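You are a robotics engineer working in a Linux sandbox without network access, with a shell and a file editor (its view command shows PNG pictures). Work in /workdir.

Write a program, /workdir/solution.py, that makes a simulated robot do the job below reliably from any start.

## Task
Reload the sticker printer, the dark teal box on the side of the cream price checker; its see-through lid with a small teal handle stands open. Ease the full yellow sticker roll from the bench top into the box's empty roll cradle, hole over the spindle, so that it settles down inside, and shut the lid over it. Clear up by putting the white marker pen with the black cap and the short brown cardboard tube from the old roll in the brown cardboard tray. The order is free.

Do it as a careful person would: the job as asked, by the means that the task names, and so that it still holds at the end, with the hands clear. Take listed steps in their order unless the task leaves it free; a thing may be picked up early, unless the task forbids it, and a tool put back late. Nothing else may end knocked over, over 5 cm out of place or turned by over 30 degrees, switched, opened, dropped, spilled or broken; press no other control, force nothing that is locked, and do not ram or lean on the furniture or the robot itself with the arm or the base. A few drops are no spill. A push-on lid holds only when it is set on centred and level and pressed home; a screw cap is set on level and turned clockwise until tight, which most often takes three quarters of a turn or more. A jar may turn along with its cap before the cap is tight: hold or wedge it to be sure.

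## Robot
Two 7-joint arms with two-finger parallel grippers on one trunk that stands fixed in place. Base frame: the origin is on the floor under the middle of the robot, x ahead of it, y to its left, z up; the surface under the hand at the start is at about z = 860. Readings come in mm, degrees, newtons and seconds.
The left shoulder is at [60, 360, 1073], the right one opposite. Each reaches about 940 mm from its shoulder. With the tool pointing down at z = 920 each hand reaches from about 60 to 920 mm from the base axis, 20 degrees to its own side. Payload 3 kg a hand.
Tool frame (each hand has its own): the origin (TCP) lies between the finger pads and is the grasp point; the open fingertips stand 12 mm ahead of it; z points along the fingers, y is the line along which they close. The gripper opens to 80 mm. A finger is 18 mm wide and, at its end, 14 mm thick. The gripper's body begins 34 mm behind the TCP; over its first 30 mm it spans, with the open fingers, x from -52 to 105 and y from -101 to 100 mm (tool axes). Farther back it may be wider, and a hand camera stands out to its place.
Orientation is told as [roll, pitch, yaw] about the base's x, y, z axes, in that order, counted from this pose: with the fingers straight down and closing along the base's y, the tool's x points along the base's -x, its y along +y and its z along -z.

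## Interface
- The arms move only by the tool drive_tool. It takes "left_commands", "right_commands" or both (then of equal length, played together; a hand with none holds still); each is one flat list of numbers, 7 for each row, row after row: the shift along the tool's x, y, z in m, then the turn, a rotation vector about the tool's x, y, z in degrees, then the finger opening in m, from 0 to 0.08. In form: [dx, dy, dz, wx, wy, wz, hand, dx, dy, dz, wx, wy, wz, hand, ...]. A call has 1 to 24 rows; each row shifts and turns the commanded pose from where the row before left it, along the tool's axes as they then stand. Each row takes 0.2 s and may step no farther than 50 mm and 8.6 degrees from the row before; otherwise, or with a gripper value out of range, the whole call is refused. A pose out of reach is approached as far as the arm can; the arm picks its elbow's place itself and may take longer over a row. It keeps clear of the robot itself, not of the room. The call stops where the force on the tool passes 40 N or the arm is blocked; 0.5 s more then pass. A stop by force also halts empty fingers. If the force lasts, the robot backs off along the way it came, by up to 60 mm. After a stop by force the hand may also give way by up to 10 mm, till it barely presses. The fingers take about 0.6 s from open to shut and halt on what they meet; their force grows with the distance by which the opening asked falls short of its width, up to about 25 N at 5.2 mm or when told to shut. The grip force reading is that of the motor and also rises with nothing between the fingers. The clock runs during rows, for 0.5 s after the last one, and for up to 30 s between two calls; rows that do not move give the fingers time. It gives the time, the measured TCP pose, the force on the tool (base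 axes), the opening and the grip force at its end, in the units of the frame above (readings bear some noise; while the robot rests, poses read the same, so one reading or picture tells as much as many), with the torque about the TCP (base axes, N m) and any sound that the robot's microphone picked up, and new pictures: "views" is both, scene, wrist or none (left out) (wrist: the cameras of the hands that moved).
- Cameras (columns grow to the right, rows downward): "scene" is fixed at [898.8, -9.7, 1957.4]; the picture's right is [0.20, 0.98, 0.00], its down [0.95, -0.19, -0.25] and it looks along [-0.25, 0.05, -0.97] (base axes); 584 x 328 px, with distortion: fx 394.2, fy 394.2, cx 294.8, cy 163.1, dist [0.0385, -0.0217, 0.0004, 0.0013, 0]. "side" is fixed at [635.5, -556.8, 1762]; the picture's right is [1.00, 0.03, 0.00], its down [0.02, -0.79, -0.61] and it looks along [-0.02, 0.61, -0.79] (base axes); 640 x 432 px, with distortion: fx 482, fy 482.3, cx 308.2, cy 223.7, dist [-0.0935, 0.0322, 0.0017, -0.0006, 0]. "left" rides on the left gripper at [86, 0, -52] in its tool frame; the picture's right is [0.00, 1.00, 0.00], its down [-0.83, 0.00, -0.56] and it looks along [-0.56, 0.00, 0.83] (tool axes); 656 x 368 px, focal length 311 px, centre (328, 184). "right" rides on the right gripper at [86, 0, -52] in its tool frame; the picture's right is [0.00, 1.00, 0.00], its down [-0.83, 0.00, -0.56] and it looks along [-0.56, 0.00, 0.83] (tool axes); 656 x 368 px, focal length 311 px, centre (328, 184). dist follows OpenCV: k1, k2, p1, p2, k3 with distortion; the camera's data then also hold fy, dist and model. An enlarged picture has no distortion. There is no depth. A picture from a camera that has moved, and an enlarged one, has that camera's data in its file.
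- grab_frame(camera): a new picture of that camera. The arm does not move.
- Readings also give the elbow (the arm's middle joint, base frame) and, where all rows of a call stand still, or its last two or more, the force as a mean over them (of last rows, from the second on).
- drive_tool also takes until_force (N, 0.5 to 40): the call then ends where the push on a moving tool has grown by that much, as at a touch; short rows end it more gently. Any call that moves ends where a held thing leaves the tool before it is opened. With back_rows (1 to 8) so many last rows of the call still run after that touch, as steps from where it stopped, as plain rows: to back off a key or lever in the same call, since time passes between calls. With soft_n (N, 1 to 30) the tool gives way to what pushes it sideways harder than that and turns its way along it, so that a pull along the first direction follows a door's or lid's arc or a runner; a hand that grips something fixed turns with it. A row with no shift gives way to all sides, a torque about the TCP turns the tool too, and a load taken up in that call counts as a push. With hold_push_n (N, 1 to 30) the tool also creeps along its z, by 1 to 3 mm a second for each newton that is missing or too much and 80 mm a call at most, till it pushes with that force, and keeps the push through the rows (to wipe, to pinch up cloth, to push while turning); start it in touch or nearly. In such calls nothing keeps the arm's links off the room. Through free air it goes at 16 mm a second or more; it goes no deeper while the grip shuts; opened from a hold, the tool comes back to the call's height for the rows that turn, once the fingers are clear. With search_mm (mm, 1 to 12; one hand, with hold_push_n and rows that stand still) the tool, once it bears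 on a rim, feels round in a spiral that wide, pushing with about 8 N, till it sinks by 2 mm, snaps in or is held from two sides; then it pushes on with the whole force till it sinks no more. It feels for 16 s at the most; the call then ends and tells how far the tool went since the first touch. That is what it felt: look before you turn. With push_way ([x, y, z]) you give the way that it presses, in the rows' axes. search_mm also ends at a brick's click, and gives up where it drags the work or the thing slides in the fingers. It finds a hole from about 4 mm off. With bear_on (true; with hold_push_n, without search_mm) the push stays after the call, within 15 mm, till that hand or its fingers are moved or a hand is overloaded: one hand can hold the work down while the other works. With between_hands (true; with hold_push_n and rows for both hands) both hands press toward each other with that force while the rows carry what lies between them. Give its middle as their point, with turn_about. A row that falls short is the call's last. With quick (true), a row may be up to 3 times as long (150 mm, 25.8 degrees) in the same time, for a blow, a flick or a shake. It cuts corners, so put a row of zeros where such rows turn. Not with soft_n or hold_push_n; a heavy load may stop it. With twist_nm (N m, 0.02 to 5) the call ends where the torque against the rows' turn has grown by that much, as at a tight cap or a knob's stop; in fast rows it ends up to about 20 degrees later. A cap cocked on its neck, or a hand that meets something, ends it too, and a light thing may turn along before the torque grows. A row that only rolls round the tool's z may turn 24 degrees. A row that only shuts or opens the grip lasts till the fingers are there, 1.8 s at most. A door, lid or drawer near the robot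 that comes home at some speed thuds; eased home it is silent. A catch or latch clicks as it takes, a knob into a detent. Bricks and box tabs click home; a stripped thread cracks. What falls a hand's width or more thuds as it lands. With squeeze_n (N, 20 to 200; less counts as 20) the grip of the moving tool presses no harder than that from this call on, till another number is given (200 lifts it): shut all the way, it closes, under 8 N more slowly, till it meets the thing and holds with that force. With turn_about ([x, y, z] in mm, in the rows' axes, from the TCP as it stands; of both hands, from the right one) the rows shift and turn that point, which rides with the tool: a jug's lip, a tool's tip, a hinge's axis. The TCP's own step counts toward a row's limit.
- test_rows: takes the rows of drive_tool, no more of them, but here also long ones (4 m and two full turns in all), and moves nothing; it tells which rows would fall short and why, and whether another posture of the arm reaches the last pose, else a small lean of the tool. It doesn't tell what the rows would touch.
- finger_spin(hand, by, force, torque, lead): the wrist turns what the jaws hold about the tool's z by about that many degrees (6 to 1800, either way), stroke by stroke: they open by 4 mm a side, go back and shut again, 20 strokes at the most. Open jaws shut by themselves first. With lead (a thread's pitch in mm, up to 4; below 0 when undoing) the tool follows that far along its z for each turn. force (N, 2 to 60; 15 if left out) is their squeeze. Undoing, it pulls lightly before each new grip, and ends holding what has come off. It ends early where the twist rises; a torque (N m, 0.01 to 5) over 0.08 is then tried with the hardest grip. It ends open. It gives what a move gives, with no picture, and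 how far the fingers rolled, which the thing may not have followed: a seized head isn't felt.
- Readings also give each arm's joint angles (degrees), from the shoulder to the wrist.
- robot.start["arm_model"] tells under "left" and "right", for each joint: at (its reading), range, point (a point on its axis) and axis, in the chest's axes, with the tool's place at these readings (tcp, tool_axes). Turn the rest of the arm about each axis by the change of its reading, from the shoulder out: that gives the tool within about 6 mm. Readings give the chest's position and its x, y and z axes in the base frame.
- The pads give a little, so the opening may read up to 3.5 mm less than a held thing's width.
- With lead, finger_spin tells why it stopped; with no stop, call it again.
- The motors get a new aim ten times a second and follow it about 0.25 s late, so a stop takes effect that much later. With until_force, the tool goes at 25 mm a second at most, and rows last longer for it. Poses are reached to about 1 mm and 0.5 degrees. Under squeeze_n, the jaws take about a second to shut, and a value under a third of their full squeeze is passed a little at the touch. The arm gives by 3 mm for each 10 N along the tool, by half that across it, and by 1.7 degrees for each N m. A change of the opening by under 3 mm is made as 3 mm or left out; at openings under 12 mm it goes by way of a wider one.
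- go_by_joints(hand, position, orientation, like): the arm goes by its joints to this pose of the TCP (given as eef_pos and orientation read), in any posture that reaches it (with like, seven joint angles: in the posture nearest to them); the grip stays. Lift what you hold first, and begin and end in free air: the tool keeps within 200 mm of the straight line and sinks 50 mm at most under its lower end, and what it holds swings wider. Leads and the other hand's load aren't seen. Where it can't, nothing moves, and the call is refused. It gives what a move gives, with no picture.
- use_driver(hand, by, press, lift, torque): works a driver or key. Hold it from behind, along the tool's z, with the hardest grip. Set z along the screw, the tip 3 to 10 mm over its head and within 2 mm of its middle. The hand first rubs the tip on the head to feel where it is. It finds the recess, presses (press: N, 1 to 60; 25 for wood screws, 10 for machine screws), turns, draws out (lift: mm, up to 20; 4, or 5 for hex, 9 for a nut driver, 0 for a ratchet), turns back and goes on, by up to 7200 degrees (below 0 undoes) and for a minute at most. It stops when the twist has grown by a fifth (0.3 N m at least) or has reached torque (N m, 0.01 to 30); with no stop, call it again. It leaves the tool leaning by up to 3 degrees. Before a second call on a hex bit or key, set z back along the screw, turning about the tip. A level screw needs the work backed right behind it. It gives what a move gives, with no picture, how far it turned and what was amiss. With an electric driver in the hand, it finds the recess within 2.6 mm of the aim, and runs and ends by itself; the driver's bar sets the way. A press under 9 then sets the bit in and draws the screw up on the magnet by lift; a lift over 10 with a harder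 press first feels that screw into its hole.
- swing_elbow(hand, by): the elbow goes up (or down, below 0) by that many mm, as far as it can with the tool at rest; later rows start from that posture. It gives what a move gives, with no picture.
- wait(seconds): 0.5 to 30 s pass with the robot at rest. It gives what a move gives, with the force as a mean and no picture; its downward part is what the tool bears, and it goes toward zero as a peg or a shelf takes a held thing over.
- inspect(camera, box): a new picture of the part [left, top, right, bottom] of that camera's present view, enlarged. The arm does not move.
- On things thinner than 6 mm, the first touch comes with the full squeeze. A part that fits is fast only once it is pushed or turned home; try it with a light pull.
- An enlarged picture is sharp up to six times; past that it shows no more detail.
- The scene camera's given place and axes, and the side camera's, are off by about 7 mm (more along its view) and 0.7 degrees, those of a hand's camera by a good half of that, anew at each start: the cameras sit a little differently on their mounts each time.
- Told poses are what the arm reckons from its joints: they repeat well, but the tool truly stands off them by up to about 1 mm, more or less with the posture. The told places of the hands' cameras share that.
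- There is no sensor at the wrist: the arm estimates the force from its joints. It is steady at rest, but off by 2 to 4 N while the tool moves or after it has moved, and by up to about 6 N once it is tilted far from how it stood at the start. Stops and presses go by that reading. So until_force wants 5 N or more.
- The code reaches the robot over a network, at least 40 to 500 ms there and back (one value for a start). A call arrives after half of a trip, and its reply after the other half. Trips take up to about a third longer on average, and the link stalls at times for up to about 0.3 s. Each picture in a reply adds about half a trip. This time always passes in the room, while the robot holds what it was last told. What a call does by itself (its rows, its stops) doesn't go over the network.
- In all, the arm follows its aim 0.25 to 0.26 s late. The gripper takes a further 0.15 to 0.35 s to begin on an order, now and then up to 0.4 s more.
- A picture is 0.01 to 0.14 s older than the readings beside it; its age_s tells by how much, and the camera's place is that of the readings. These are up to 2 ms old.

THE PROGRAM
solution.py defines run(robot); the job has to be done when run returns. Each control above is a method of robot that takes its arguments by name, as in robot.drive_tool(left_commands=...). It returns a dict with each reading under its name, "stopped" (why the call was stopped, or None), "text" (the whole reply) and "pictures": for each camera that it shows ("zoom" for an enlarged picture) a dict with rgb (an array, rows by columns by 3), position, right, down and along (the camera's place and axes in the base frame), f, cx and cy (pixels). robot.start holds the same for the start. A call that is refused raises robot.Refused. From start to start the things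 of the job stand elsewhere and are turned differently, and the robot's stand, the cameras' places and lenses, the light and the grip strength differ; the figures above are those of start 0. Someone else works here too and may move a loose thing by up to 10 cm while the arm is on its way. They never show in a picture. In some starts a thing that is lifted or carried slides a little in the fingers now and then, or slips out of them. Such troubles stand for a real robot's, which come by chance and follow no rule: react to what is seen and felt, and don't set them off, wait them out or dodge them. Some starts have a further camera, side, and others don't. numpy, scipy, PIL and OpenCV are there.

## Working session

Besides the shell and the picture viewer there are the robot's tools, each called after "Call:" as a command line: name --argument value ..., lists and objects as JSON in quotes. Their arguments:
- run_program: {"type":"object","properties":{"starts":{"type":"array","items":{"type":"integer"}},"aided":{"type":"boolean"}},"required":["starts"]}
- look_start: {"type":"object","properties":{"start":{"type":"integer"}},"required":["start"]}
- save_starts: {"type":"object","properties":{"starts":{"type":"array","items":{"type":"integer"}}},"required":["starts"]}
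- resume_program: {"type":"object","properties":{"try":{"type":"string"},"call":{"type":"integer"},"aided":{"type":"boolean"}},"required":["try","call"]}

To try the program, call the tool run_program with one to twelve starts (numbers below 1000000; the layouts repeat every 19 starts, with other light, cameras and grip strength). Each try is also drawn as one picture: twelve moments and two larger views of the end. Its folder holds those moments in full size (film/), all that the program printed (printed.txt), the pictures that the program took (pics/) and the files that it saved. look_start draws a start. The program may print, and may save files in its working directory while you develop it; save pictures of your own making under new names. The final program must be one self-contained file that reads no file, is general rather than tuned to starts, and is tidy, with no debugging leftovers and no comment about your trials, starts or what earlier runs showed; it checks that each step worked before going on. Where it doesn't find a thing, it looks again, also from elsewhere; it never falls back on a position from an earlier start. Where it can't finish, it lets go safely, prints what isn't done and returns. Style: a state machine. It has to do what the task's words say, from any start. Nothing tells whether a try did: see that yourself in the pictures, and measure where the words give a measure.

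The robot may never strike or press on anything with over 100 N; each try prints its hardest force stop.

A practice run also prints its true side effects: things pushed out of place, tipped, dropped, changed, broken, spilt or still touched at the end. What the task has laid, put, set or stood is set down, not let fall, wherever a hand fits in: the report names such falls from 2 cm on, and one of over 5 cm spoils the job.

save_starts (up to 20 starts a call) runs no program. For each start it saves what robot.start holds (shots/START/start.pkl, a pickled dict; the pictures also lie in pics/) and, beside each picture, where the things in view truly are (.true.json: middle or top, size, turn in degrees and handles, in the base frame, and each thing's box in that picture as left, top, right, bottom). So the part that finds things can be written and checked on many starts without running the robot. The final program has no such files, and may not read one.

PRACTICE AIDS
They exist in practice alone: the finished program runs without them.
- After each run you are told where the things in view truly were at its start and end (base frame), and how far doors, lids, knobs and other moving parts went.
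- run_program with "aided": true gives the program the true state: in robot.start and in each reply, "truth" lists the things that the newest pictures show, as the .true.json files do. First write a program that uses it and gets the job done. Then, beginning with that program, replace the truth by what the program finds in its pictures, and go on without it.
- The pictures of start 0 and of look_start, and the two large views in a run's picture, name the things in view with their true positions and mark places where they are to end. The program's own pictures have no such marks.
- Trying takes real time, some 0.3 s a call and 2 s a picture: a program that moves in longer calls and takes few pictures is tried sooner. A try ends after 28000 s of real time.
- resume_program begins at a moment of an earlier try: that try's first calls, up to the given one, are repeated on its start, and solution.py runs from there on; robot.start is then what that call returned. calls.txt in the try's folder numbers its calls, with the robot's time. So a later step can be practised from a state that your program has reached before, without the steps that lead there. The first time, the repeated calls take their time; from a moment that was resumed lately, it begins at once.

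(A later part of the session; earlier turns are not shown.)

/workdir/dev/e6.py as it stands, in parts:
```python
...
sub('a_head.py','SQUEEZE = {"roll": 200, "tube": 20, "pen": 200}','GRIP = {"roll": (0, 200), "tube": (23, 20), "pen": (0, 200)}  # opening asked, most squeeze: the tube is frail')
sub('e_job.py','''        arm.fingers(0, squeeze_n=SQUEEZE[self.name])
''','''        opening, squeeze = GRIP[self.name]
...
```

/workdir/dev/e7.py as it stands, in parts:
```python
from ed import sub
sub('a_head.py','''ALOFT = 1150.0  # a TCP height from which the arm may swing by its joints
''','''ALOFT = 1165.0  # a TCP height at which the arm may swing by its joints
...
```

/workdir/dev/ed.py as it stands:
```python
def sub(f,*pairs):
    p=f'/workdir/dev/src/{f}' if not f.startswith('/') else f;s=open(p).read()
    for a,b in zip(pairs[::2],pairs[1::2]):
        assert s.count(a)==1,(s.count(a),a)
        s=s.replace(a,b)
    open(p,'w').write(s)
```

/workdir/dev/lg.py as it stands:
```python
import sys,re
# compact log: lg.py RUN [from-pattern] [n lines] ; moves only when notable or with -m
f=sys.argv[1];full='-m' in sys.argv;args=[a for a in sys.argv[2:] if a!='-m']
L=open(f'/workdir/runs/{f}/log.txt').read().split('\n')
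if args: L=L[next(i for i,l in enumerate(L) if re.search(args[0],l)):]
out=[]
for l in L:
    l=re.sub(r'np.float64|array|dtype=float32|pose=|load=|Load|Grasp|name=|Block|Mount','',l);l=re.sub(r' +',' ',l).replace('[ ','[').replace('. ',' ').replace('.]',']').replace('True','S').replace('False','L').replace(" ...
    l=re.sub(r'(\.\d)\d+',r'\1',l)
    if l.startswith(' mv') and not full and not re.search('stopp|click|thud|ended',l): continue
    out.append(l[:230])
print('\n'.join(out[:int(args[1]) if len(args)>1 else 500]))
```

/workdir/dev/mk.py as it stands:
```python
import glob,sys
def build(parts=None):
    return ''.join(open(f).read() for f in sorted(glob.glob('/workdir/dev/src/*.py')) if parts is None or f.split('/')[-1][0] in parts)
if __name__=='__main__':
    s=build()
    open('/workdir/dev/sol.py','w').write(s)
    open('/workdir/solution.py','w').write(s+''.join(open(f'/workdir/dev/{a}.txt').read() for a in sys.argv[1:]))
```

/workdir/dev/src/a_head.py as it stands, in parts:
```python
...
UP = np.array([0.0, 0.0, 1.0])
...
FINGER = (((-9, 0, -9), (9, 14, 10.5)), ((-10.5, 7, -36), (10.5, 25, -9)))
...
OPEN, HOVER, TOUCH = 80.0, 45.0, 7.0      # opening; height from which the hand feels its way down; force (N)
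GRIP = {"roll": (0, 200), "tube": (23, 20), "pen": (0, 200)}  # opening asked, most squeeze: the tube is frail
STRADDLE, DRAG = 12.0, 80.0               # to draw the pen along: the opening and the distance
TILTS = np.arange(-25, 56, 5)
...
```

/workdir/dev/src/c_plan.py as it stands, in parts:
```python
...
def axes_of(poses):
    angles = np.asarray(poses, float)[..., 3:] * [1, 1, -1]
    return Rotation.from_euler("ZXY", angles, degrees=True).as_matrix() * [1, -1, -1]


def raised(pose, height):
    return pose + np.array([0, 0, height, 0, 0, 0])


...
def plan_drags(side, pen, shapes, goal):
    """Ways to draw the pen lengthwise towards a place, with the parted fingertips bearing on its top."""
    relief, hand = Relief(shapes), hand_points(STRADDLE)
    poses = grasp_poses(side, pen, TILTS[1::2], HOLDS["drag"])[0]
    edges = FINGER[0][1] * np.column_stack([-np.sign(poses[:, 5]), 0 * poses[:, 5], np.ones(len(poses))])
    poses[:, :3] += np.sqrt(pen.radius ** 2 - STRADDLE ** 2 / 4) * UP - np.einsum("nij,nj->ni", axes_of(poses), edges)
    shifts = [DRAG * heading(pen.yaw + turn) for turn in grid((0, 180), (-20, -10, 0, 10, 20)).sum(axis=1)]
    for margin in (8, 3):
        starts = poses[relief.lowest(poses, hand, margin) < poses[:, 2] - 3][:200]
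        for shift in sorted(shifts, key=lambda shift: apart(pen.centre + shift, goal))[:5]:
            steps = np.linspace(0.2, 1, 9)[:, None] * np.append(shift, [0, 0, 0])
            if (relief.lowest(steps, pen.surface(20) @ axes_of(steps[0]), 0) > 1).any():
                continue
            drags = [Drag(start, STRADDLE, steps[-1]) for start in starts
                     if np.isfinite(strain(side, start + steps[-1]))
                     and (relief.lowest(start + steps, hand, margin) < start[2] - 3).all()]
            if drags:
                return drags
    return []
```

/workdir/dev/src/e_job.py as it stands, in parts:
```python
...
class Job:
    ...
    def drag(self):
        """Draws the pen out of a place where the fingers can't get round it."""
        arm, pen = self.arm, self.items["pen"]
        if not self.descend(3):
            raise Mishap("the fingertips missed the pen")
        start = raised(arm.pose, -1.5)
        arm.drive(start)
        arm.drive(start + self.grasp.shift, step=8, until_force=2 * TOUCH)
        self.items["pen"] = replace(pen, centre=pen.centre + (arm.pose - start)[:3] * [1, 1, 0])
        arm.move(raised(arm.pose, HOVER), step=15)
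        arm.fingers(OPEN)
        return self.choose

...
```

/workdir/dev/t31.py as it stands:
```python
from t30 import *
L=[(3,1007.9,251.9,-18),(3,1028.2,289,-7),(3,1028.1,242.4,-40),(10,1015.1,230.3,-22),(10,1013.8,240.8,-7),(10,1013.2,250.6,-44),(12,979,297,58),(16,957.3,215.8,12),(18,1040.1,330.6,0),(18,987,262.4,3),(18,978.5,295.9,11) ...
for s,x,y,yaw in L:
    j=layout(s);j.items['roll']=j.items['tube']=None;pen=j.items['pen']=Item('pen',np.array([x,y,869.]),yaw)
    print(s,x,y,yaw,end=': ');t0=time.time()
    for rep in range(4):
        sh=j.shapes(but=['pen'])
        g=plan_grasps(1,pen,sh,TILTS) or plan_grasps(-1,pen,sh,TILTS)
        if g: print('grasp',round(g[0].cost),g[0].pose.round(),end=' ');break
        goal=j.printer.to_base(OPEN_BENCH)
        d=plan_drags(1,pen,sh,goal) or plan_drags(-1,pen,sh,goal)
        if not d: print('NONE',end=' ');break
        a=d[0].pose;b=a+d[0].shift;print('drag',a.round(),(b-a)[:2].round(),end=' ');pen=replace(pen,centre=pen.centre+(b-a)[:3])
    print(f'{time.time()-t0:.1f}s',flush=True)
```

Call:
run_program --starts '[0,4,7,5]' --aided true

```text
start 0: the program ran to its end; ended at 96 s after 55 calls; force stops 0; side effects: none; picture: runs/019_start0/film.png
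truly, at the start (base frame, mm): sticker roll middle [741.0, 93.0, 882.0], turned 124.0 degrees; sticker roll bay top [667.0, -224.0, 905.0], turned 180.0 degrees; sticker roll lid middle [667.0, -288.0, 1013.0], turned to 105.0 degrees (shut 0.0, open 105.0); marker pen middle [874.0, 314.0, 869.0], turned -33.0 degrees; cardboard delivery tray middle [900.0, 150.0, 887.0], turned 180.0 degrees; empty roll core middle [677.0, 281.0, 882.0], turned -95.0 degrees; print button middle [737.0, -217.0, 1011.0], slid to -0.0 (shut 0.0, open 3.0); power button middle [793.0, -217.0, 1011.0], slid to -0.0 (shut 0.0, open 3.0); battery pack middle [604.0, -220.0, 897.0], turned 180.0 degrees; green tea price tag middle [650.0, -542.0, 1105.0], turned 180.0 degrees; green tea bottle middle [491.0, -606.0, 1203.0], turned -166.0 degrees; green tea bottle middle [555.0, -612.0, 1203.0], turned 165.0 degrees; green tea bottle middle [619.0, -609.0, 1203.0], turned -172.0 degrees; green tea bottle middle [683.0, -606.0, 1203.0], turned 148.0 degrees; green tea bottle middle [747.0, -612.0, 1203.0], turned 170.0 degrees; green tea price tag middle [280.0, -542.0, 1105.0], turned 180.0 degrees
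truly, at the end (base frame, mm): sticker roll middle [741.0, 93.0, 882.0], turned 124.0 degrees; sticker roll bay top [667.0, -224.0, 905.0], turned 180.0 degrees; sticker roll lid middle [667.0, -288.0, 1013.0], turned to 105.0 degrees (shut 0.0, open 105.0); marker pen middle [899.0, 176.0, 874.0], turned 1.0 degrees; cardboard delivery tray middle [900.0, 150.0, 887.0], turned 180.0 degrees; empty roll core middle [677.0, 281.0, 882.0], turned -95.0 degrees; print button middle [737.0, -217.0, 1011.0], slid to -0.0 (shut 0.0, open 3.0); power button middle [793.0, -217.0, 1011.0], slid to -0.0 (shut 0.0, open 3.0); battery pack middle [604.0, -220.0, 897.0], turned 180.0 degrees; green tea price tag middle [650.0, -542.0, 1105.0], turned 180.0 degrees; sponge middle [610.0, 10.0, 876.0]; green tea bottle middle [491.0, -606.0, 1203.0], turned -166.0 degrees; green tea bottle middle [555.0, -612.0, 1203.0], turned 165.0 degrees; green tea bottle middle [619.0, -609.0, 1203.0], turned -172.0 degrees
truly, parts that move: sticker roll lid turns from 0 (shut) to 105 (open) degrees: 105 at the start, 105 to 105 on the way, 105 at the end; print button slides from 0 (shut) to 3 (open) mm: -0 at the start, -0 to -0 on the way, -0 at the end; power button slides from 0 (shut) to 3 (open) mm: -0 at the start, -0 to -0 on the way, -0 at the end; kitchen scale tare button slides from 0 (shut) to 2 (open) mm: -0 at the start, -0 to -0 on the way, -0 at the end; spares drawer slides from 0 (shut) to 330 (open) mm: 0 at the start, 0 to 0 on the way, 0 at the end; stationery drawer slides from 0 (shut) to 330 (open) mm: 0 at the start, 0 to 0 on the way, 0 at the end
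Not done: the roll isn't in the cradle; the lid isn't shut; the tube isn't in the tray

start 4: the program ran to its end; ended at 92 s after 49 calls; force stops 0; side effects: none; picture: runs/019_start4/film.png
truly, at the start (base frame, mm): sticker roll middle [616.0, 147.0, 882.0], turned 6.0 degrees; sticker roll bay top [667.0, -224.0, 905.0], turned 180.0 degrees; sticker roll lid middle [667.0, -288.0, 1013.0], turned to 105.0 degrees (shut 0.0, open 105.0); marker pen middle [829.0, 302.0, 869.0], turned 9.0 degrees; cardboard delivery tray middle [900.0, 150.0, 887.0], turned 180.0 degrees; empty roll core middle [631.0, 253.0, 882.0], turned 13.0 degrees; print button middle [737.0, -217.0, 1011.0], slid to -0.0 (shut 0.0, open 3.0); battery pack middle [604.0, -220.0, 897.0], turned 180.0 degrees; green tea price tag middle [650.0, -542.0, 1105.0], turned 180.0 degrees; power button middle [793.0, -217.0, 1011.0], slid to -0.0 (shut 0.0, open 3.0); green tea bottle middle [491.0, -606.0, 1203.0], turned -166.0 degrees; bottle cap middle [491.0, -606.0, 1272.0], turned -166.0 degrees; green tea bottle middle [555.0, -612.0, 1203.0], turned 165.0 degrees; bottle cap middle [555.0, -612.0, 1272.0], turned 165.0 degrees; green tea bottle middle [619.0, -609.0, 1203.0], turned -172.0 degrees; bottle cap middle [619.0, -609.0, 1272.0], turned -172.0 degrees
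truly, at the end (base frame, mm): sticker roll middle [616.0, 147.0, 882.0], turned 6.0 degrees; sticker roll bay top [667.0, -224.0, 905.0], turned 180.0 degrees; sticker roll lid middle [667.0, -288.0, 1013.0], turned to 105.0 degrees (shut 0.0, open 105.0); marker pen middle [882.0, 172.0, 873.0], turned 0.0 degrees; cardboard delivery tray middle [900.0, 150.0, 887.0], turned 180.0 degrees; empty roll core middle [631.0, 253.0, 882.0], turned 13.0 degrees; print button middle [737.0, -217.0, 1011.0], slid to -0.0 (shut 0.0, open 3.0); power button middle [793.0, -217.0, 1011.0], slid to -0.0 (shut 0.0, open 3.0); battery pack middle [604.0, -220.0, 897.0], turned 180.0 degrees; green tea price tag middle [650.0, -542.0, 1105.0], turned 180.0 degrees; sponge middle [610.0, 10.0, 876.0]; green tea bottle middle [491.0, -606.0, 1203.0], turned -166.0 degrees; bottle cap middle [491.0, -606.0, 1272.0], turned -166.0 degrees; green tea bottle middle [555.0, -612.0, 1203.0], turned 165.0 degrees; bottle cap middle [555.0, -612.0, 1272.0], turned 165.0 degrees; green tea bottle middle [619.0, -609.0, 1203.0], turned -172.0 degrees
truly, parts that move: sticker roll lid turns from 0 (shut) to 105 (open) degrees: 105 at the start, 105 to 105 on the way, 105 at the end; print button slides from 0 (shut) to 3 (open) mm: -0 at the start, -0 to -0 on the way, -0 at the end; power button slides from 0 (shut) to 3 (open) mm: -0 at the start, -0 to -0 on the way, -0 at the end; kitchen scale tare button slides from 0 (shut) to 2 (open) mm: -0 at the start, -0 to -0 on the way, -0 at the end; spares drawer slides from 0 (shut) to 330 (open) mm: 0 at the start, 0 to 0 on the way, 0 at the end; stationery drawer slides from 0 (shut) to 330 (open) mm: 0 at the start, 0 to 0 on the way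, 0 at the end
Not done: the roll isn't in the cradle; the lid isn't shut; the tube isn't in the tray

start 7: the program ran to its end; ended at 221 s after 121 calls; force stops 0; side effects: none; picture: runs/019_start7/film.png
truly, at the start (base frame, mm): sticker roll middle [586.0, 146.0, 882.0], turned 10.0 degrees; sticker roll bay top [667.0, -224.0, 905.0], turned 180.0 degrees; sticker roll lid middle [667.0, -288.0, 1013.0], turned to 105.0 degrees (shut 0.0, open 105.0); marker pen middle [755.0, 277.0, 869.0], turned -6.0 degrees; cardboard delivery tray middle [900.0, 150.0, 887.0], turned 180.0 degrees; empty roll core middle [518.0, 217.0, 882.0], turned -150.0 degrees; print button middle [737.0, -217.0, 1011.0], slid to -0.0 (shut 0.0, open 3.0); power button middle [793.0, -217.0, 1011.0], slid to -0.0 (shut 0.0, open 3.0); green tea price tag middle [650.0, -542.0, 1105.0], turned 180.0 degrees; battery pack middle [604.0, -220.0, 897.0], turned 180.0 degrees; bottle cap middle [619.0, -609.0, 1272.0], turned -172.0 degrees; bottle cap middle [555.0, -612.0, 1272.0], turned 165.0 degrees; green tea bottle middle [619.0, -609.0, 1203.0], turned -172.0 degrees; green tea bottle middle [555.0, -612.0, 1203.0], turned 165.0 degrees; bottle cap middle [491.0, -606.0, 1272.0], turned -166.0 degrees; bottle cap middle [683.0, -606.0, 1272.0], turned 148.0 degrees
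truly, at the end (base frame, mm): sticker roll middle [665.0, -224.0, 927.0], turned -57.0 degrees; sticker roll bay top [667.0, -224.0, 905.0], turned 180.0 degrees; sticker roll lid middle [667.0, -217.0, 959.0], turned to 0.0 degrees (shut 0.0, open 105.0); marker pen middle [874.0, 166.0, 872.0], turned -16.0 degrees; cardboard delivery tray middle [900.0, 150.0, 887.0], turned 180.0 degrees; empty roll core middle [876.0, 124.0, 886.0], turned -168.0 degrees; print button middle [737.0, -217.0, 1011.0], slid to -0.0 (shut 0.0, open 3.0); power button middle [793.0, -217.0, 1011.0], slid to -0.0 (shut 0.0, open 3.0); battery pack middle [604.0, -220.0, 897.0], turned 180.0 degrees; green tea price tag middle [650.0, -542.0, 1105.0], turned 180.0 degrees; sponge middle [610.0, 10.0, 876.0]; green tea bottle middle [491.0, -606.0, 1203.0], turned -166.0 degrees; bottle cap middle [491.0, -606.0, 1272.0], turned -166.0 degrees; green tea bottle middle [555.0, -612.0, 1203.0], turned 165.0 degrees; bottle cap middle [555.0, -612.0, 1272.0], turned 165.0 degrees; green tea bottle middle [619.0, -609.0, 1203.0], turned -172.0 degrees
truly, parts that move: sticker roll lid turns from 0 (shut) to 105 (open) degrees: 105 at the start, 0 to 105 on the way, 0 at the end; print button slides from 0 (shut) to 3 (open) mm: -0 at the start, -0 to -0 on the way, -0 at the end; power button slides from 0 (shut) to 3 (open) mm: -0 at the start, -0 to -0 on the way, -0 at the end; kitchen scale tare button slides from 0 (shut) to 2 (open) mm: -0 at the start, -0 to -0 on the way, -0 at the end; spares drawer slides from 0 (shut) to 330 (open) mm: 0 at the start, 0 to 0 on the way, 0 at the end; stationery drawer slides from 0 (shut) to 330 (open) mm: 0 at the start, 0 to 0 on the way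, 0 at the end
approach: the pen is no longer where it was
The job is done.

start 5: the program ran to its end; ended at 91 s after 51 calls; force stops 0; side effects: none; picture: runs/019_start5/film.png
truly, at the start (base frame, mm): sticker roll middle [641.0, 112.0, 882.0], turned -29.0 degrees; sticker roll bay top [668.0, -224.0, 905.0], turned -180.0 degrees; sticker roll lid middle [667.0, -288.0, 1013.0], turned to 105.0 degrees (shut 0.0, open 105.0); marker pen middle [890.0, 328.0, 869.0], turned 177.0 degrees; cardboard delivery tray middle [900.0, 150.0, 887.0], turned -180.0 degrees; empty roll core middle [728.0, 27.0, 882.0], turned -111.0 degrees; print button middle [737.0, -217.0, 1011.0], slid to -0.0 (shut 0.0, open 3.0); green tea price tag middle [650.0, -542.0, 1105.0], turned -180.0 degrees; power button middle [793.0, -217.0, 1011.0], slid to -0.0 (shut 0.0, open 3.0); battery pack middle [605.0, -220.0, 897.0], turned -180.0 degrees; green tea bottle middle [491.0, -606.0, 1203.0], turned -166.0 degrees; sponge middle [610.0, 10.0, 876.0]; green tea bottle middle [555.0, -612.0, 1203.0], turned 165.0 degrees; green tea bottle middle [619.0, -609.0, 1203.0], turned -172.0 degrees; green tea bottle middle [683.0, -606.0, 1203.0], turned 148.0 degrees; green tea price tag middle [280.0, -542.0, 1105.0], turned -180.0 degrees
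truly, at the end (base frame, mm): sticker roll middle [641.0, 112.0, 882.0], turned -29.0 degrees; sticker roll bay top [668.0, -224.0, 905.0], turned -180.0 degrees; sticker roll lid middle [667.0, -288.0, 1013.0], turned to 105.0 degrees (shut 0.0, open 105.0); marker pen middle [900.0, 175.0, 873.0], turned -178.0 degrees; cardboard delivery tray middle [900.0, 150.0, 887.0], turned 180.0 degrees; empty roll core middle [728.0, 27.0, 882.0], turned -111.0 degrees; print button middle [737.0, -217.0, 1011.0], slid to -0.0 (shut 0.0, open 3.0); power button middle [793.0, -217.0, 1011.0], slid to -0.0 (shut 0.0, open 3.0); battery pack middle [605.0, -220.0, 897.0], turned -180.0 degrees; green tea price tag middle [650.0, -542.0, 1105.0], turned -180.0 degrees; sponge middle [610.0, 10.0, 876.0]; green tea bottle middle [491.0, -606.0, 1203.0], turned -166.0 degrees; green tea bottle middle [555.0, -612.0, 1203.0], turned 165.0 degrees; green tea bottle middle [619.0, -609.0, 1203.0], turned -172.0 degrees
truly, parts that move: sticker roll lid turns from 0 (shut) to 105 (open) degrees: 105 at the start, 105 to 105 on the way, 105 at the end; print button slides from 0 (shut) to 3 (open) mm: -0 at the start, -0 to -0 on the way, -0 at the end; power button slides from 0 (shut) to 3 (open) mm: -0 at the start, -0 to -0 on the way, -0 at the end; kitchen scale tare button slides from 0 (shut) to 2 (open) mm: -0 at the start, -0 to -0 on the way, -0 at the end; spares drawer slides from 0 (shut) to 330 (open) mm: 0 at the start, 0 to 0 on the way, 0 at the end; stationery drawer slides from 0 (shut) to 330 (open) mm: 0 at the start, 0 to 0 on the way, 0 at the end
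Not done: the roll isn't in the cradle; the lid isn't shut; the tube isn't in the tray
```

```bash
cd /workdir/dev && for s in 0 4 5 7; do echo "== $s"; python3 lg.py 019_start$s "STATE plan pen" 400 -m | awk '/STATE drag/{f=1} f{print; if(/know/){c++; if(c>=1) exit}}' | cut -c1-200; python3 lg.py 019_start$s "STATE plan pen" 2 | tail -1; done; python3 lg.py 019_start7 "STATE plan pen" 30 | grep -v pic
```

```text
== 0
STATE drag pen
 mv l t 45.1 [832.4 349.1 932.9 -18.6 -20 20 ] err [-0.3 -0.3 0.1 -0 -0.1 0.2] gap 11.9 G 0.1 F [1.8, -1.0, -2.4] E 437 J [-24, 47, 28, 80, 8, 46, -206] 
 mv l t 45.9 [831.6 347.8 932.9 -18.6 -20 20 ] err [0.6 -0.1 0 0 -0 0.2] gap 11.9 G 0.0 F [2.4, -0.9, -1.3] E 442 J [-25, 47, 30, 80, 6, 46, -205] 
 mv l t 48.7 [831.6 347.8 884.9 -18.6 -20 20 ] err [0.6 0.2 5 0.1 -0 0.1] gap 11.9 G 0.1 F [0.6, -0.7, -2.4] E 459 J [-29, 53, 35, 80, -1, 42, -202] stopped in row 6 (left hand): the force on the tool
 mv l t 49.5 [832.2 348 888.4 -18.5 -20 20.1] err [-0.8 -0.7 1.2 -0.1 0 0 ] gap 11.9 G 0.0 F [1.4, -1.3, -2.3] E 463 J [-30, 54, 36, 80, -3, 42, -202] 
 mv l t 53.5 [754.4 366.8 888.4 -18.5 -20 20.1] err [1 -0.2 0.1 -0 0 0.1] gap 11.9 G 0.0 F [1.3, -0.8, -0.1] E 522 J [-48, 49, 50, 102, -15, 34, -196] 
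 mv l t 54.7 [754.4 366.8 933.4 -18.5 -20 20.1] err [0.8 0.2 -0.3 -0 0 0.1] gap 11.9 G 0.0 F [1.5, -0.1, -1.7] E 518 J [-51, 45, 53, 102, -13, 38, -196] 
 mv l t 56.6 [754.4 366.8 933.4 -18.5 -20 20.1] err [0.8 0.5 -0.5 -0 -0.1 0 ] gap 79.9 G 0.1 F [1.2, -0.5, -1.8] E 518 J [-51, 45, 53, 102, -13, 38, -196] 
 expect Item(pen, centre=([798., 331., 869]), yaw=(326.7), standing=L)
STATE choose pen
STATE aim pen
 mv l t 62.0 [756.8 332.2 1033.8 -1.6 0 34 ] err [0.4 1.2 -0.1 0.3 0.1 -0.2] gap 79.9 G 0.0 F [1.3, -1.6, 0.7] E 409 J [-30, 20, 33, 114, -30, 17, -158] 
 mv l t 62.9 [756.8 332.2 1033.8 -1.6 0 34 ] err [0.4 -0.3 0 -0.4 -0.1 0.4] gap 79.9 G 0.2 F [3.1, -1.6, 0.7] E 409 J [-31, 20, 33, 114, -30, 16, -158] 
 pic 8 l [757.2 331.9 1033.8 -2 -0.1 34.4]
 know {roll: ([740.7, 90.7, 882.0], 0, S), tube: ([675.5, 279.1, 882.0], 0, S), pen: ([876.1, 314.8, 869.0], 332, L)} tray (([897 , 148.9]), -0.8) sp [608 6.3]
 plan left drag Drag(([832.4, 349.1, 887.9, -18.6, -20 , 20 ]), opening=12.0, shift=([-77.8, 18.8, 0 , 0 , 0 , 0 ]))
== 4
STATE drag pen
 mv l t 42.4 [786.8 303.2 932.6 84.5 0 10 ] err [-0 0.4 -0 0.1 0 0.2] gap 11.8 G 0.1 F [1.1, 2.2, 0.4] E 270 J [27, 44, -28, 80, 10, 60, -94] 
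 mv l t 43.2 [788.1 302.9 932.6 84.5 0 10 ] err [-0.2 0.3 -0.5 0.1 0 0.2] gap 11.8 G 0.1 F [0.2, 3.7, 1.7] E 269 J [27, 44, -28, 79, 10, 61, -94] 
 mv l t 46.0 [788.1 302.9 884.6 84.5 0 10 ] err [0.2 -0.1 5.6 0.1 -0.1 0.1] gap 11.8 G 0.1 F [0.8, 0.2, -0.3] E 263 J [27, 48, -28, 80, 12, 57, -95] stopped in row 6 (left hand): the force on the tool
 mv l t 46.9 [788.3 302.8 888.7 84.6 -0.1 10.1] err [0.1 -0.2 1.5 0 0 0 ] gap 11.8 G 0.0 F [0.0, 0.2, 2.3] E 263 J [27, 48, -28, 80, 12, 57, -95] 
 mv l t 50.7 [712.9 276.1 888.7 84.6 -0.1 10.1] err [0.7 1.1 1.3 0 -0.3 0 ] gap 12.1 G 0.8 F [3.6, 0.8, 6.0] E 253 J [36, 36, -30, 102, 9, 48, -91] 
 mv l t 51.9 [713.6 277.2 935 84.6 -0.4 10.1] err [-1.3 -0.5 -2.6 -0 0.3 -0 ] gap 11.8 G 0.1 F [0.9, 1.0, 0.4] E 261 J [36, 32, -30, 101, 7, 52, -90] 
 mv l t 52.8 [713.6 277.2 935 84.6 -0.4 10.1] err [0.5 0.6 -0.8 -0 0.4 0.1] gap 11.8 G 0.0 F [0.5, 2.4, -0.1] E 261 J [36, 32, -30, 100, 7, 53, -90] 
 mv l t 54.2 [713.6 277.2 935 84.6 -0.4 10.1] err [0.5 0.1 -0.3 -0 0.4 0.1] gap 80.0 G 0.1 F [1.9, 1.4, 0.0] E 261 J [36, 32, -30, 100, 7, 53, -90] 
 expect Item(pen, centre=([757.1, 277.4, 869 ]), yaw=(369.1), standing=L)
STATE choose pen
STATE aim pen
 mv l t 61.6 [715.9 280.8 1033.8 -4.7 0 34 ] err [0.9 0.3 0 -0.1 0.2 0.2] gap 80.0 G 0.0 F [-0.1, 1.0, 0.5] E 332 J [16, 11, -9, 124, 1, 11, -178] 
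 pic 8 l [716.8 281.1 1033.8 -4.8 0.2 34.2]
 know {roll: ([616.4, 145.9, 882.0], 0, S), tube: ([630.2, 252.3, 882.0], 0, S), pen: ([756.9, 277.7, 869.0], 9, L)} tray (([898.6, 149.7]), 0.0) sp [609.5 6.6]
 plan left drag Drag(([786.8, 303.2, 887.6, 84.5, 0 , 10 ]), opening=12.0, shift=([-75.4, -26.7, 0 , 0 , 0 , 0 ]))
== 5
STATE drag pen
 mv l t 43.3 [831.2 334.8 932.9 -3.6 -20 20 ] err [-0.8 0.4 -0.4 -0.1 0.1 0 ] gap 12.0 G 0.1 F [-1.5, 0.8, -0.8] E 391 J [-10, 41, 12, 87, 22, 36, -198] 
 mv l t 44.1 [833.6 334.5 932.9 -3.6 -20 20 ] err [-0 0.4 0.1 -0.1 0.1 0 ] gap 12.0 G 0.0 F [-2.0, 1.8, -1.4] E 391 J [-10, 41, 12, 86, 22, 37, -198] 
 mv l t 46.9 [833.6 334.5 884.9 -3.6 -20 20 ] err [-0.1 0.4 5.2 -0.1 0.1 0 ] gap 12.0 G 0.2 F [0.5, 0.3, -0.2] E 394 J [-11, 45, 13, 86, 22, 33, -200] stopped in row 6 (left hand): the force on the to
 mv l t 47.7 [833.5 334.9 888.6 -3.7 -19.9 20 ] err [0.1 0.1 0.7 0 0 0 ] gap 12.0 G 0.1 F [-0.6, 0.4, -0.5] E 394 J [-11, 45, 13, 86, 22, 33, -200] 
 mv l t 51.5 [756.8 312.3 888.6 -3.7 -19.9 20 ] err [-0.6 -0.2 0.1 0 0.1 -0 ] gap 12.0 G 0.0 F [-1.5, -0.5, 0.1] E 420 J [-23, 36, 28, 108, 14, 22, -195] 
 mv l t 52.8 [756.8 312.3 933.6 -3.7 -19.9 20 ] err [-0.2 -0.6 0.3 0.1 -0 -0.1] gap 12.0 G 0.0 F [-2.2, 0.6, -1.0] E 416 J [-24, 31, 29, 108, 14, 26, -194] 
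 mv l t 54.2 [756.8 312.3 933.6 -3.7 -19.9 20 ] err [-0.3 -0.6 0.5 0 -0 -0.1] gap 80.0 G 0.1 F [-2.0, 0.2, -0.4] E 416 J [-24, 31, 29, 108, 14, 26, -194] 
 expect Item(pen, centre=([811.4, 302.3, 869 ]), yaw=(174.6), standing=L)
STATE choose pen
STATE aim pen
 mv l t 58.5 [770.2 304.5 1033.8 -3.1 0 34 ] err [-0.5 -0.2 0.3 0.1 -0.1 -0.1] gap 80.0 G 0.0 F [0.0, -0.5, -2.7] E 362 J [-5, 19, 9, 112, -11, 16, -170] 
 pic 8 l [769.7 304.3 1034.1 -3 -0.1 33.9]
 know {roll: ([636.9, 111.6, 882.0], 0, S), tube: ([723.9, 26.4, 882.0], 0, S), pen: ([885.8, 329.9, 869.0], 184, L)} tray (([895.6, 149.7]), -0.8) sp [604.8 8.8]
 plan left drag Drag(([831.2, 334.8, 887.9, -3.6, -20 , 20 ]), opening=12.0, shift=([-76.7, -22.6, 0 , 0 , 0 , 0 ]))
== 7
STATE drag pen
 mv l t 42.2 [699 288.7 934.1 23.2 -10 30 ] err [0.9 0 -0.1 -0 -0.1 -0.1] gap 12.3 G 0.1 F [-0.2, 1.9, 0.5] E 302 J [28, 21, -22, 127, -8, 3, -138] 
 mv l t 43.0 [699.3 288.1 934.1 23.2 -10 30 ] err [0.2 -0.4 0.2 -0.1 -0.1 0 ] gap 12.3 G 0.2 F [-1.0, 1.3, 0.5] E 301 J [28, 21, -22, 127, -8, 3, -137] 
 mv l t 45.9 [699.3 288.1 886.1 23.2 -10 30 ] err [1.1 -0 3 -0.1 -0.1 0 ] gap 12.5 G 0.5 F [1.3, 2.5, 3.0] E 293 J [26, 27, -20, 126, -8, -2, -136] stopped in row 6 (left hand): the force on the tool 
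 mv l t 46.6 [700.4 288.1 887.6 23.1 -10.1 30 ] err [0 -0.1 1.3 -0.1 -0.1 0 ] gap 12.8 G 0.5 F [0.5, 2.8, 6.0] E 293 J [26, 27, -20, 126, -8, -2, -136] 
 mv l t 50.4 [622.5 269.9 887.6 23.1 -10.1 30 ] err [-0.1 0.1 -2.8 0.1 -0.2 0.1] gap 12.1 G 0.0 F [-1.3, 1.9, 0.4] E 268 J [44, 21, -34, 141, -8, -9, -132] 
 mv l t 51.6 [622.4 270 929.8 23.2 -10.2 30.1] err [-1 -0.5 0.1 -0 0.1 -0.1] gap 12.1 G 0.1 F [-1.6, -0.1, -0.9] E 284 J [54, 15, -45, 142, -9, -3, -132] 
 mv l t 53.0 [622.4 270 929.8 23.2 -10.2 30.1] err [-0.5 -0.2 0 0.1 0.1 -0.1] gap 80.1 G 0.2 F [-0.7, 1.6, 0.8] E 284 J [54, 15, -44, 142, -9, -3, -132] 
 expect Item(pen, centre=([679.5, 260.1, 869 ]), yaw=(353.5), standing=L)
STATE choose pen
STATE aim pen
 mv l t 60.7 [657.4 262.6 1038.8 -6.4 0 27.9] err [-0.4 -0.3 1.1 0 0.4 0.1] gap 80.1 G 0.0 F [-0.8, 1.5, -1.4] E 339 J [36, 2, -27, 131, -2, 19, -175] 
 pic 8 l [657 262.3 1039.9 -6.4 0.4 28 ]
 know {roll: ([585.2, 145.6, 882.0], 0, S), tube: ([516.0, 217.3, 882.0], 0, S), pen: ([708.1, 274.5, 869.0], -1, L)} tray (([898.9, 150 ]), 0.4) sp [609.4 8.3]
 plan left drag Drag(([699 , 288.7, 889.1, 23.2, -10 , 30 ]), opening=12.0, shift=([-77.9, -18.2, 0 , 0 , 0 , 0 ]))
STATE plan pen
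 plan left drag Drag(([699 , 288.7, 889.1, 23.2, -10 , 30 ]), opening=12.0, shift=([-77.9, -18.2, 0 , 0 , 0 , 0 ]))
STATE approach pen
 know {roll: ([585.2, 145.6, 882.0], 0, S), tube: ([516.0, 217.3, 882.0], 0, S), pen: ([757.5, 278.2, 869.0], 354, L)} tray (([898.9, 150 ]), 0.4) sp [609.4 8.3]
STATE drag pen
 mv l t 45.9 [699.3 288.1 886.1 23.2 -10 30 ] err [1.1 -0 3 -0.1 -0.1 0 ] gap 12.5 G 0.5 F [1.3, 2.5, 3.0] E 293 J [26, 27, -20, 126, -8, -2, -136] stopped in row 6 (left hand): the force on the tool changed by as much as was aske
 expect Item(pen, centre=([679.5, 260.1, 869 ]), yaw=(353.5), standing=L)
STATE choose pen
STATE aim pen
 know {roll: ([585.2, 145.6, 882.0], 0, S), tube: ([516.0, 217.3, 882.0], 0, S), pen: ([708.1, 274.5, 869.0], -1, L)} tray (([898.9, 150 ]), 0.4) sp [609.4 8.3]
 know {roll: ([585.2, 145.6, 882.0], 0, S), tube: ([516.0, 217.3, 882.0], 0, S), pen: ([707.9, 274.2, 869.0], -2, L)} tray (([898.9, 150 ]), 0.4) sp [609.4 8.3]
STATE plan pen
 plan left tray (([692.9, 274.7, 875.6, -1.8, 0 , 30 ]), opening=(40.0), (pen, centre=([9.7, -0 , 13.2]), axis=([0.9, -0 , 0.5])), cost=(1.4))
STATE approach pen
 know {roll: ([585.2, 145.6, 882.0], 0, S), tube: ([516.0, 217.3, 882.0], 0, S), pen: ([644.2, 224.7, 869.0], 340, L)} tray (([898.9, 150 ]), 0.4) sp [609.4 8.3]
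!! approach: the pen is no longer where it was
STATE recover pen
STATE choose pen
STATE aim tube
 know {roll: ([587.0, 145.1, 882.0], 0, S), tube: ([518.1, 217.0, 882.0], 0, S), pen: ([644.2, 224.7, 869.0], 340, L)} tray (([898.9, 150 ]), 0.4) sp [609.4 8.3]
STATE plan tube
 plan left tray (([518.1, 217 , 897 , -20 , 0 , 25 ]), opening=(50.0), (tube, centre=([-6.3, 0 , 13.6]), axis=([0.4, 0 , -0.9])), cost=(0.0))
STATE approach tube
```

```bash
cd /workdir/dev && python3 - <<'E'
from ed import sub
sub('c_plan.py','''    edges = FINGER[0][1] * np.column_stack([-np.sign(poses[:, 5]), 0 * poses[:, 5], np.ones(len(poses))])
    poses[:, :3] += np.sqrt(pen.radius ** 2 - STRADDLE ** 2 / 4) * UP - np.einsum("nij,nj->ni", axes_of(poses), edges)
''','''    tilts, (width, _, tip) = np.radians(poses[:, 5]), FINGER[0][1]
    under = np.sqrt(pen.radius ** 2 - STRADDLE ** 2 / 4)  # the pen's axis under the lowest edge of the fingertips
    seats = np.column_stack([-width * np.sign(tilts) - under * np.sin(tilts), 0 * tilts, tip + under * np.cos(tilts)])
    poses[:, :3] -= np.einsum("nij,nj->ni", axes_of(poses), seats)
''')
sub('a_head.py','STRADDLE, DRAG = 12.0, 80.0','STRADDLE, DRAG = 14.0, 80.0')
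sub('e_job.py','start = raised(arm.pose, -1.5)','start = raised(arm.pose, -3)','step=8, until_force=2 * TOUCH)','step=8, until_force=20)')
E
python3 t31.py | cut -c1-150; python3 mk.py dbg inj2
```

```text
3 1007.9 251.9 -18: drag [951. 277. 887.  -3. -20.  40.] [-79.  11.] grasp 41 [872. 282. 880. -18. -12.  15.] 0.8s
3 1028.2 289 -7: NONE 0.3s
3 1028.1 242.4 -40: NONE 0.3s
10 1015.1 230.3 -22: drag [959. 259. 887.   8. -20.  40.] [-80.   3.] grasp 19 [880. 256. 878. -22.  -4.  45.] 0.6s
10 1013.8 240.8 -7: drag [955. 255. 887.  -7. -20.  40.] [-80.  -4.] grasp 26 [874. 244. 878. -17.  -4.  50.] 0.7s
10 1013.2 250.6 -44: NONE 0.3s
12 979 297 58: NONE 0.3s
16 957.3 215.8 12: drag [918. 212. 887. -18. -20.  30.] [-79.  11.] grasp 32 [878. 227. 880.   2. -12.  15.] 1.7s
18 1040.1 330.6 0: NONE 0.3s
18 987 262.4 3: drag [931. 265. 887. -12. -20.  30.] [-79.  10.] grasp 45 [878. 271. 880.  -7. -12.  15.] 1.3s
18 978.5 295.9 11: grasp 82 [920. 284. 881.  31. -12.  20.] 0.3s
18 1000.1 295.2 -1: grasp 84 [940. 296. 882. -21. -12.  35.] 0.2s
1 882.6 256.9 7: grasp 21 [823. 250. 875.  -3.   0.  25.] 0.9s
18 971.3 257.3 -17: grasp 81 [914. 275. 881.   3. -12.  20.] 0.3s
0 900 236 0: NONE 1.2s
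0 782 150 90: NONE 2.2s
0 775 150 80: NONE 2.5s
0 900 64 0: NONE 0.8s
0 700 -108 0: drag [ 742. -112.  888.   75.   -5.  -20.] [-75.  27.] grasp 13 [573. -81. 875. -10.   0.  25.] 5.9s
```

Call:
run_program --starts '[0,5,7]' --aided true

```text
start 0: the program ran to its end; ended at 100 s after 58 calls; force stops 0; side effects: none; picture: runs/020_start0/film.png
truly, at the start (base frame, mm): sticker roll middle [741.0, 93.0, 882.0], turned 124.0 degrees; sticker roll bay top [667.0, -224.0, 905.0], turned 180.0 degrees; sticker roll lid middle [667.0, -288.0, 1013.0], turned to 105.0 degrees (shut 0.0, open 105.0); marker pen middle [874.0, 314.0, 869.0], turned -33.0 degrees; cardboard delivery tray middle [900.0, 150.0, 887.0], turned 180.0 degrees; empty roll core middle [677.0, 281.0, 882.0], turned -95.0 degrees; print button middle [737.0, -217.0, 1011.0], slid to -0.0 (shut 0.0, open 3.0); power button middle [793.0, -217.0, 1011.0], slid to -0.0 (shut 0.0, open 3.0); battery pack middle [604.0, -220.0, 897.0], turned 180.0 degrees; green tea price tag middle [650.0, -542.0, 1105.0], turned 180.0 degrees; green tea bottle middle [491.0, -606.0, 1203.0], turned -166.0 degrees; green tea bottle middle [555.0, -612.0, 1203.0], turned 165.0 degrees; green tea bottle middle [619.0, -609.0, 1203.0], turned -172.0 degrees; green tea bottle middle [683.0, -606.0, 1203.0], turned 148.0 degrees; green tea bottle middle [747.0, -612.0, 1203.0], turned 170.0 degrees; green tea price tag middle [280.0, -542.0, 1105.0], turned 180.0 degrees
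truly, at the end (base frame, mm): sticker roll middle [741.0, 93.0, 882.0], turned 124.0 degrees; sticker roll bay top [667.0, -224.0, 905.0], turned 180.0 degrees; sticker roll lid middle [667.0, -288.0, 1013.0], turned to 105.0 degrees (shut 0.0, open 105.0); marker pen middle [898.0, 172.0, 872.0], turned 1.0 degrees; cardboard delivery tray middle [900.0, 150.0, 887.0], turned 180.0 degrees; empty roll core middle [677.0, 281.0, 882.0], turned -95.0 degrees; print button middle [737.0, -217.0, 1011.0], slid to -0.0 (shut 0.0, open 3.0); power button middle [793.0, -217.0, 1011.0], slid to -0.0 (shut 0.0, open 3.0); battery pack middle [604.0, -220.0, 897.0], turned 180.0 degrees; green tea price tag middle [650.0, -542.0, 1105.0], turned 180.0 degrees; sponge middle [610.0, 10.0, 876.0]; green tea bottle middle [491.0, -606.0, 1203.0], turned -166.0 degrees; green tea bottle middle [555.0, -612.0, 1203.0], turned 165.0 degrees; green tea bottle middle [619.0, -609.0, 1203.0], turned -172.0 degrees
truly, parts that move: sticker roll lid turns from 0 (shut) to 105 (open) degrees: 105 at the start, 105 to 105 on the way, 105 at the end; print button slides from 0 (shut) to 3 (open) mm: -0 at the start, -0 to -0 on the way, -0 at the end; power button slides from 0 (shut) to 3 (open) mm: -0 at the start, -0 to -0 on the way, -0 at the end; kitchen scale tare button slides from 0 (shut) to 2 (open) mm: -0 at the start, -0 to -0 on the way, -0 at the end; spares drawer slides from 0 (shut) to 330 (open) mm: 0 at the start, 0 to 0 on the way, 0 at the end; stationery drawer slides from 0 (shut) to 330 (open) mm: 0 at the start, 0 to 0 on the way, 0 at the end
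Not done: the roll isn't in the cradle; the lid isn't shut; the tube isn't in the tray

start 5: the program ran to its end; ended at 94 s after 51 calls; force stops 0; side effects: none; picture: runs/020_start5/film.png
truly, at the start (base frame, mm): sticker roll middle [641.0, 112.0, 882.0], turned -29.0 degrees; sticker roll bay top [668.0, -224.0, 905.0], turned -180.0 degrees; sticker roll lid middle [667.0, -288.0, 1013.0], turned to 105.0 degrees (shut 0.0, open 105.0); marker pen middle [890.0, 328.0, 869.0], turned 177.0 degrees; cardboard delivery tray middle [900.0, 150.0, 887.0], turned -180.0 degrees; empty roll core middle [728.0, 27.0, 882.0], turned -111.0 degrees; print button middle [737.0, -217.0, 1011.0], slid to -0.0 (shut 0.0, open 3.0); green tea price tag middle [650.0, -542.0, 1105.0], turned -180.0 degrees; power button middle [793.0, -217.0, 1011.0], slid to -0.0 (shut 0.0, open 3.0); battery pack middle [605.0, -220.0, 897.0], turned -180.0 degrees; green tea bottle middle [491.0, -606.0, 1203.0], turned -166.0 degrees; sponge middle [610.0, 10.0, 876.0]; green tea bottle middle [555.0, -612.0, 1203.0], turned 165.0 degrees; green tea bottle middle [619.0, -609.0, 1203.0], turned -172.0 degrees; green tea bottle middle [683.0, -606.0, 1203.0], turned 148.0 degrees; green tea price tag middle [280.0, -542.0, 1105.0], turned -180.0 degrees
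truly, at the end (base frame, mm): sticker roll middle [641.0, 112.0, 882.0], turned -29.0 degrees; sticker roll bay top [668.0, -224.0, 905.0], turned -180.0 degrees; sticker roll lid middle [667.0, -288.0, 1013.0], turned to 105.0 degrees (shut 0.0, open 105.0); marker pen middle [887.0, 177.0, 872.0], turned -180.0 degrees; cardboard delivery tray middle [900.0, 150.0, 887.0], turned -180.0 degrees; empty roll core middle [728.0, 27.0, 882.0], turned -111.0 degrees; print button middle [737.0, -217.0, 1011.0], slid to -0.0 (shut 0.0, open 3.0); power button middle [793.0, -217.0, 1011.0], slid to -0.0 (shut 0.0, open 3.0); battery pack middle [605.0, -220.0, 897.0], turned -180.0 degrees; green tea price tag middle [650.0, -542.0, 1105.0], turned -180.0 degrees; sponge middle [610.0, 10.0, 876.0]; green tea bottle middle [491.0, -606.0, 1203.0], turned -166.0 degrees; green tea bottle middle [555.0, -612.0, 1203.0], turned 165.0 degrees; green tea bottle middle [619.0, -609.0, 1203.0], turned -172.0 degrees
truly, parts that move: sticker roll lid turns from 0 (shut) to 105 (open) degrees: 105 at the start, 105 to 105 on the way, 105 at the end; print button slides from 0 (shut) to 3 (open) mm: -0 at the start, -0 to -0 on the way, -0 at the end; power button slides from 0 (shut) to 3 (open) mm: -0 at the start, -0 to -0 on the way, -0 at the end; kitchen scale tare button slides from 0 (shut) to 2 (open) mm: -0 at the start, -0 to -0 on the way, -0 at the end; spares drawer slides from 0 (shut) to 330 (open) mm: 0 at the start, 0 to 0 on the way, 0 at the end; stationery drawer slides from 0 (shut) to 330 (open) mm: 0 at the start, 0 to 0 on the way, 0 at the end
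Not done: the roll isn't in the cradle; the lid isn't shut; the tube isn't in the tray

start 7: the program ran to its end; ended at 95 s after 55 calls; force stops 0; side effects: none; picture: runs/020_start7/film.png
truly, at the start (base frame, mm): sticker roll middle [586.0, 146.0, 882.0], turned 10.0 degrees; sticker roll bay top [667.0, -224.0, 905.0], turned 180.0 degrees; sticker roll lid middle [667.0, -288.0, 1013.0], turned to 105.0 degrees (shut 0.0, open 105.0); marker pen middle [755.0, 277.0, 869.0], turned -6.0 degrees; cardboard delivery tray middle [900.0, 150.0, 887.0], turned 180.0 degrees; empty roll core middle [518.0, 217.0, 882.0], turned -150.0 degrees; print button middle [737.0, -217.0, 1011.0], slid to -0.0 (shut 0.0, open 3.0); power button middle [793.0, -217.0, 1011.0], slid to -0.0 (shut 0.0, open 3.0); green tea price tag middle [650.0, -542.0, 1105.0], turned 180.0 degrees; battery pack middle [604.0, -220.0, 897.0], turned 180.0 degrees; bottle cap middle [619.0, -609.0, 1272.0], turned -172.0 degrees; bottle cap middle [555.0, -612.0, 1272.0], turned 165.0 degrees; green tea bottle middle [619.0, -609.0, 1203.0], turned -172.0 degrees; green tea bottle middle [555.0, -612.0, 1203.0], turned 165.0 degrees; bottle cap middle [491.0, -606.0, 1272.0], turned -166.0 degrees; bottle cap middle [683.0, -606.0, 1272.0], turned 148.0 degrees
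truly, at the end (base frame, mm): sticker roll middle [586.0, 146.0, 882.0], turned 10.0 degrees; sticker roll bay top [667.0, -224.0, 905.0], turned 180.0 degrees; sticker roll lid middle [667.0, -288.0, 1013.0], turned to 105.0 degrees (shut 0.0, open 105.0); marker pen middle [882.0, 172.0, 873.0], turned 0.0 degrees; cardboard delivery tray middle [901.0, 150.0, 887.0], turned 180.0 degrees; empty roll core middle [518.0, 217.0, 882.0], turned -150.0 degrees; print button middle [737.0, -217.0, 1011.0], slid to -0.0 (shut 0.0, open 3.0); power button middle [793.0, -217.0, 1011.0], slid to -0.0 (shut 0.0, open 3.0); battery pack middle [604.0, -220.0, 897.0], turned 180.0 degrees; green tea price tag middle [650.0, -542.0, 1105.0], turned 180.0 degrees; sponge middle [610.0, 10.0, 876.0]; green tea bottle middle [491.0, -606.0, 1203.0], turned -166.0 degrees; bottle cap middle [491.0, -606.0, 1272.0], turned -166.0 degrees; green tea bottle middle [555.0, -612.0, 1203.0], turned 165.0 degrees; bottle cap middle [555.0, -612.0, 1272.0], turned 165.0 degrees; green tea bottle middle [619.0, -609.0, 1203.0], turned -172.0 degrees
truly, parts that move: sticker roll lid turns from 0 (shut) to 105 (open) degrees: 105 at the start, 105 to 105 on the way, 105 at the end; print button slides from 0 (shut) to 3 (open) mm: -0 at the start, -0 to -0 on the way, -0 at the end; power button slides from 0 (shut) to 3 (open) mm: -0 at the start, -0 to -0 on the way, -0 at the end; kitchen scale tare button slides from 0 (shut) to 2 (open) mm: -0 at the start, -0 to -0 on the way, -0 at the end; spares drawer slides from 0 (shut) to 330 (open) mm: 0 at the start, 0 to 0 on the way, 0 at the end; stationery drawer slides from 0 (shut) to 330 (open) mm: 0 at the start, 0 to 0 on the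 way, 0 at the end
Not done: the roll isn't in the cradle; the lid isn't shut; the tube isn't in the tray
```

```bash
cd /workdir/dev && for s in 0 5 7; do echo "== $s"; python3 lg.py 020_start$s "STATE plan pen" 2 | tail -1;  python3 lg.py 020_start$s "STATE plan pen" 400 -m | awk '/STATE drag/{f=1} f{print; if(/know/){c++; if(c>=1) exit}}' | sed 's/ E .*\]//' | cut -c1-150 | sed -n '4,6p;/expect/p;/know/p'; done
```

```text
== 0
 plan left drag Drag(([832.7, 350.4, 886.5, -18.2, -20 , 20 ]), opening=14.0, shift=([-77.9, 18.3, 0 , 0 , 0 , 0 ]))
 mv l t 50.8 [830.4 350.2 883.5 -18.2 -20 20 ] err [0.3 0.4 4.6 0 0 0.3] gap 12.8 G 2.3 F [0.5, -0.6, 0.3] stopped in row 6 (left hand): the force on 
 mv l t 51.7 [830.7 350.6 885.1 -18.2 -20 20.3] err [-0.5 -1.1 1.3 0.1 -0 -0.2] gap 14.8 G 1.6 F [-2.8, 0.5, 7.4] 
 mv l t 55.5 [752.8 368.9 885.1 -18.2 -20 20.3] err [-0.4 -0.3 -3.4 0.2 0.1 -0.1] gap 14.6 G 0.0 F [2.5, -3.5, -1.5] 
 expect Item(pen, centre=([795.4, 330.5, 869 ]), yaw=(326.4), standing=L)
 know {roll: ([740.6, 90.8, 882.0], 0, S), tube: ([675.3, 279.0, 882.0], 0, S), pen: ([863.7, 316.2, 869.0], 330, L)} tray (([899.2, 148.3]), 0.0) sp 
== 5
 plan left drag Drag(([831.8, 336.5, 886.5, -3.6, -20 , 20 ]), opening=14.0, shift=([-76.7, -22.6, 0 , 0 , 0 , 0 ]))
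 mv l t 46.0 [833.9 336.8 883.5 -3.6 -20 20 ] err [0.7 0.8 7.2 -0.3 0.1 0.3] gap 17.8 G 1.1 F [-1.6, 2.0, 1.2] stopped in row 6 (left hand): the force
 mv l t 47.0 [834.6 337.6 887.7 -3.9 -19.9 20.3] err [0.1 -1 0.8 0 -0 -0.1] gap 14.0 G 0.0 F [-0.2, 0.0, -1.1] stopped in row 1 (left hand): the held 
 mv l t 51.6 [757.9 315 887.7 -3.9 -19.9 20.3] err [-0.3 0.5 1.9 0 0 0 ] gap 14.0 G 0.0 F [-0.2, -0.3, 0.4] 
 expect Item(pen, centre=([811.2, 303.2, 869 ]), yaw=(174.6), standing=L)
 know {roll: ([637.0, 111.9, 882.0], 0, S), tube: ([724.0, 26.8, 882.0], 0, S), pen: ([886.3, 334.5, 869.0], 185, L)} tray (([895.1, 150.8]), 0.0) sp 
== 7
 plan left drag Drag(([696.5, 289.8, 888 , 23.2, -10 , 30 ]), opening=14.0, shift=([-77.9, -18.3, 0 , 0 , 0 , 0 ]))
 mv l t 49.0 [698.3 289.1 885 23.2 -10 30 ] err [0.6 0.4 3.6 -0.1 0 0 ] gap 14.3 G 0.0 F [-2.2, 2.2, -0.1] stopped in row 6 (left hand): the force on 
 mv l t 50.4 [698.9 289.5 885.6 23.2 -10 30 ] err [-0.2 -0.1 2.5 -0.2 -0.1 0.1] gap 15.0 G 1.2 F [-2.2, 0.5, 5.5] 
 mv l t 54.2 [621 271.2 885.6 23.2 -10 30 ] err [0.1 0.9 -2.6 0.5 -0.2 0.1] gap 13.4 G 0.0 F [0.6, 0.7, 0.2] 
 expect Item(pen, centre=([679.1, 260.6, 869 ]), yaw=(353.2), standing=L)
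 know {roll: ([585.4, 145.6, 882.0], 0, S), tube: ([516.2, 217.2, 882.0], 0, S), pen: ([745.6, 278.0, 869.0], 356, L)} tray (([898.5, 149.6]), 0.4) sp
```

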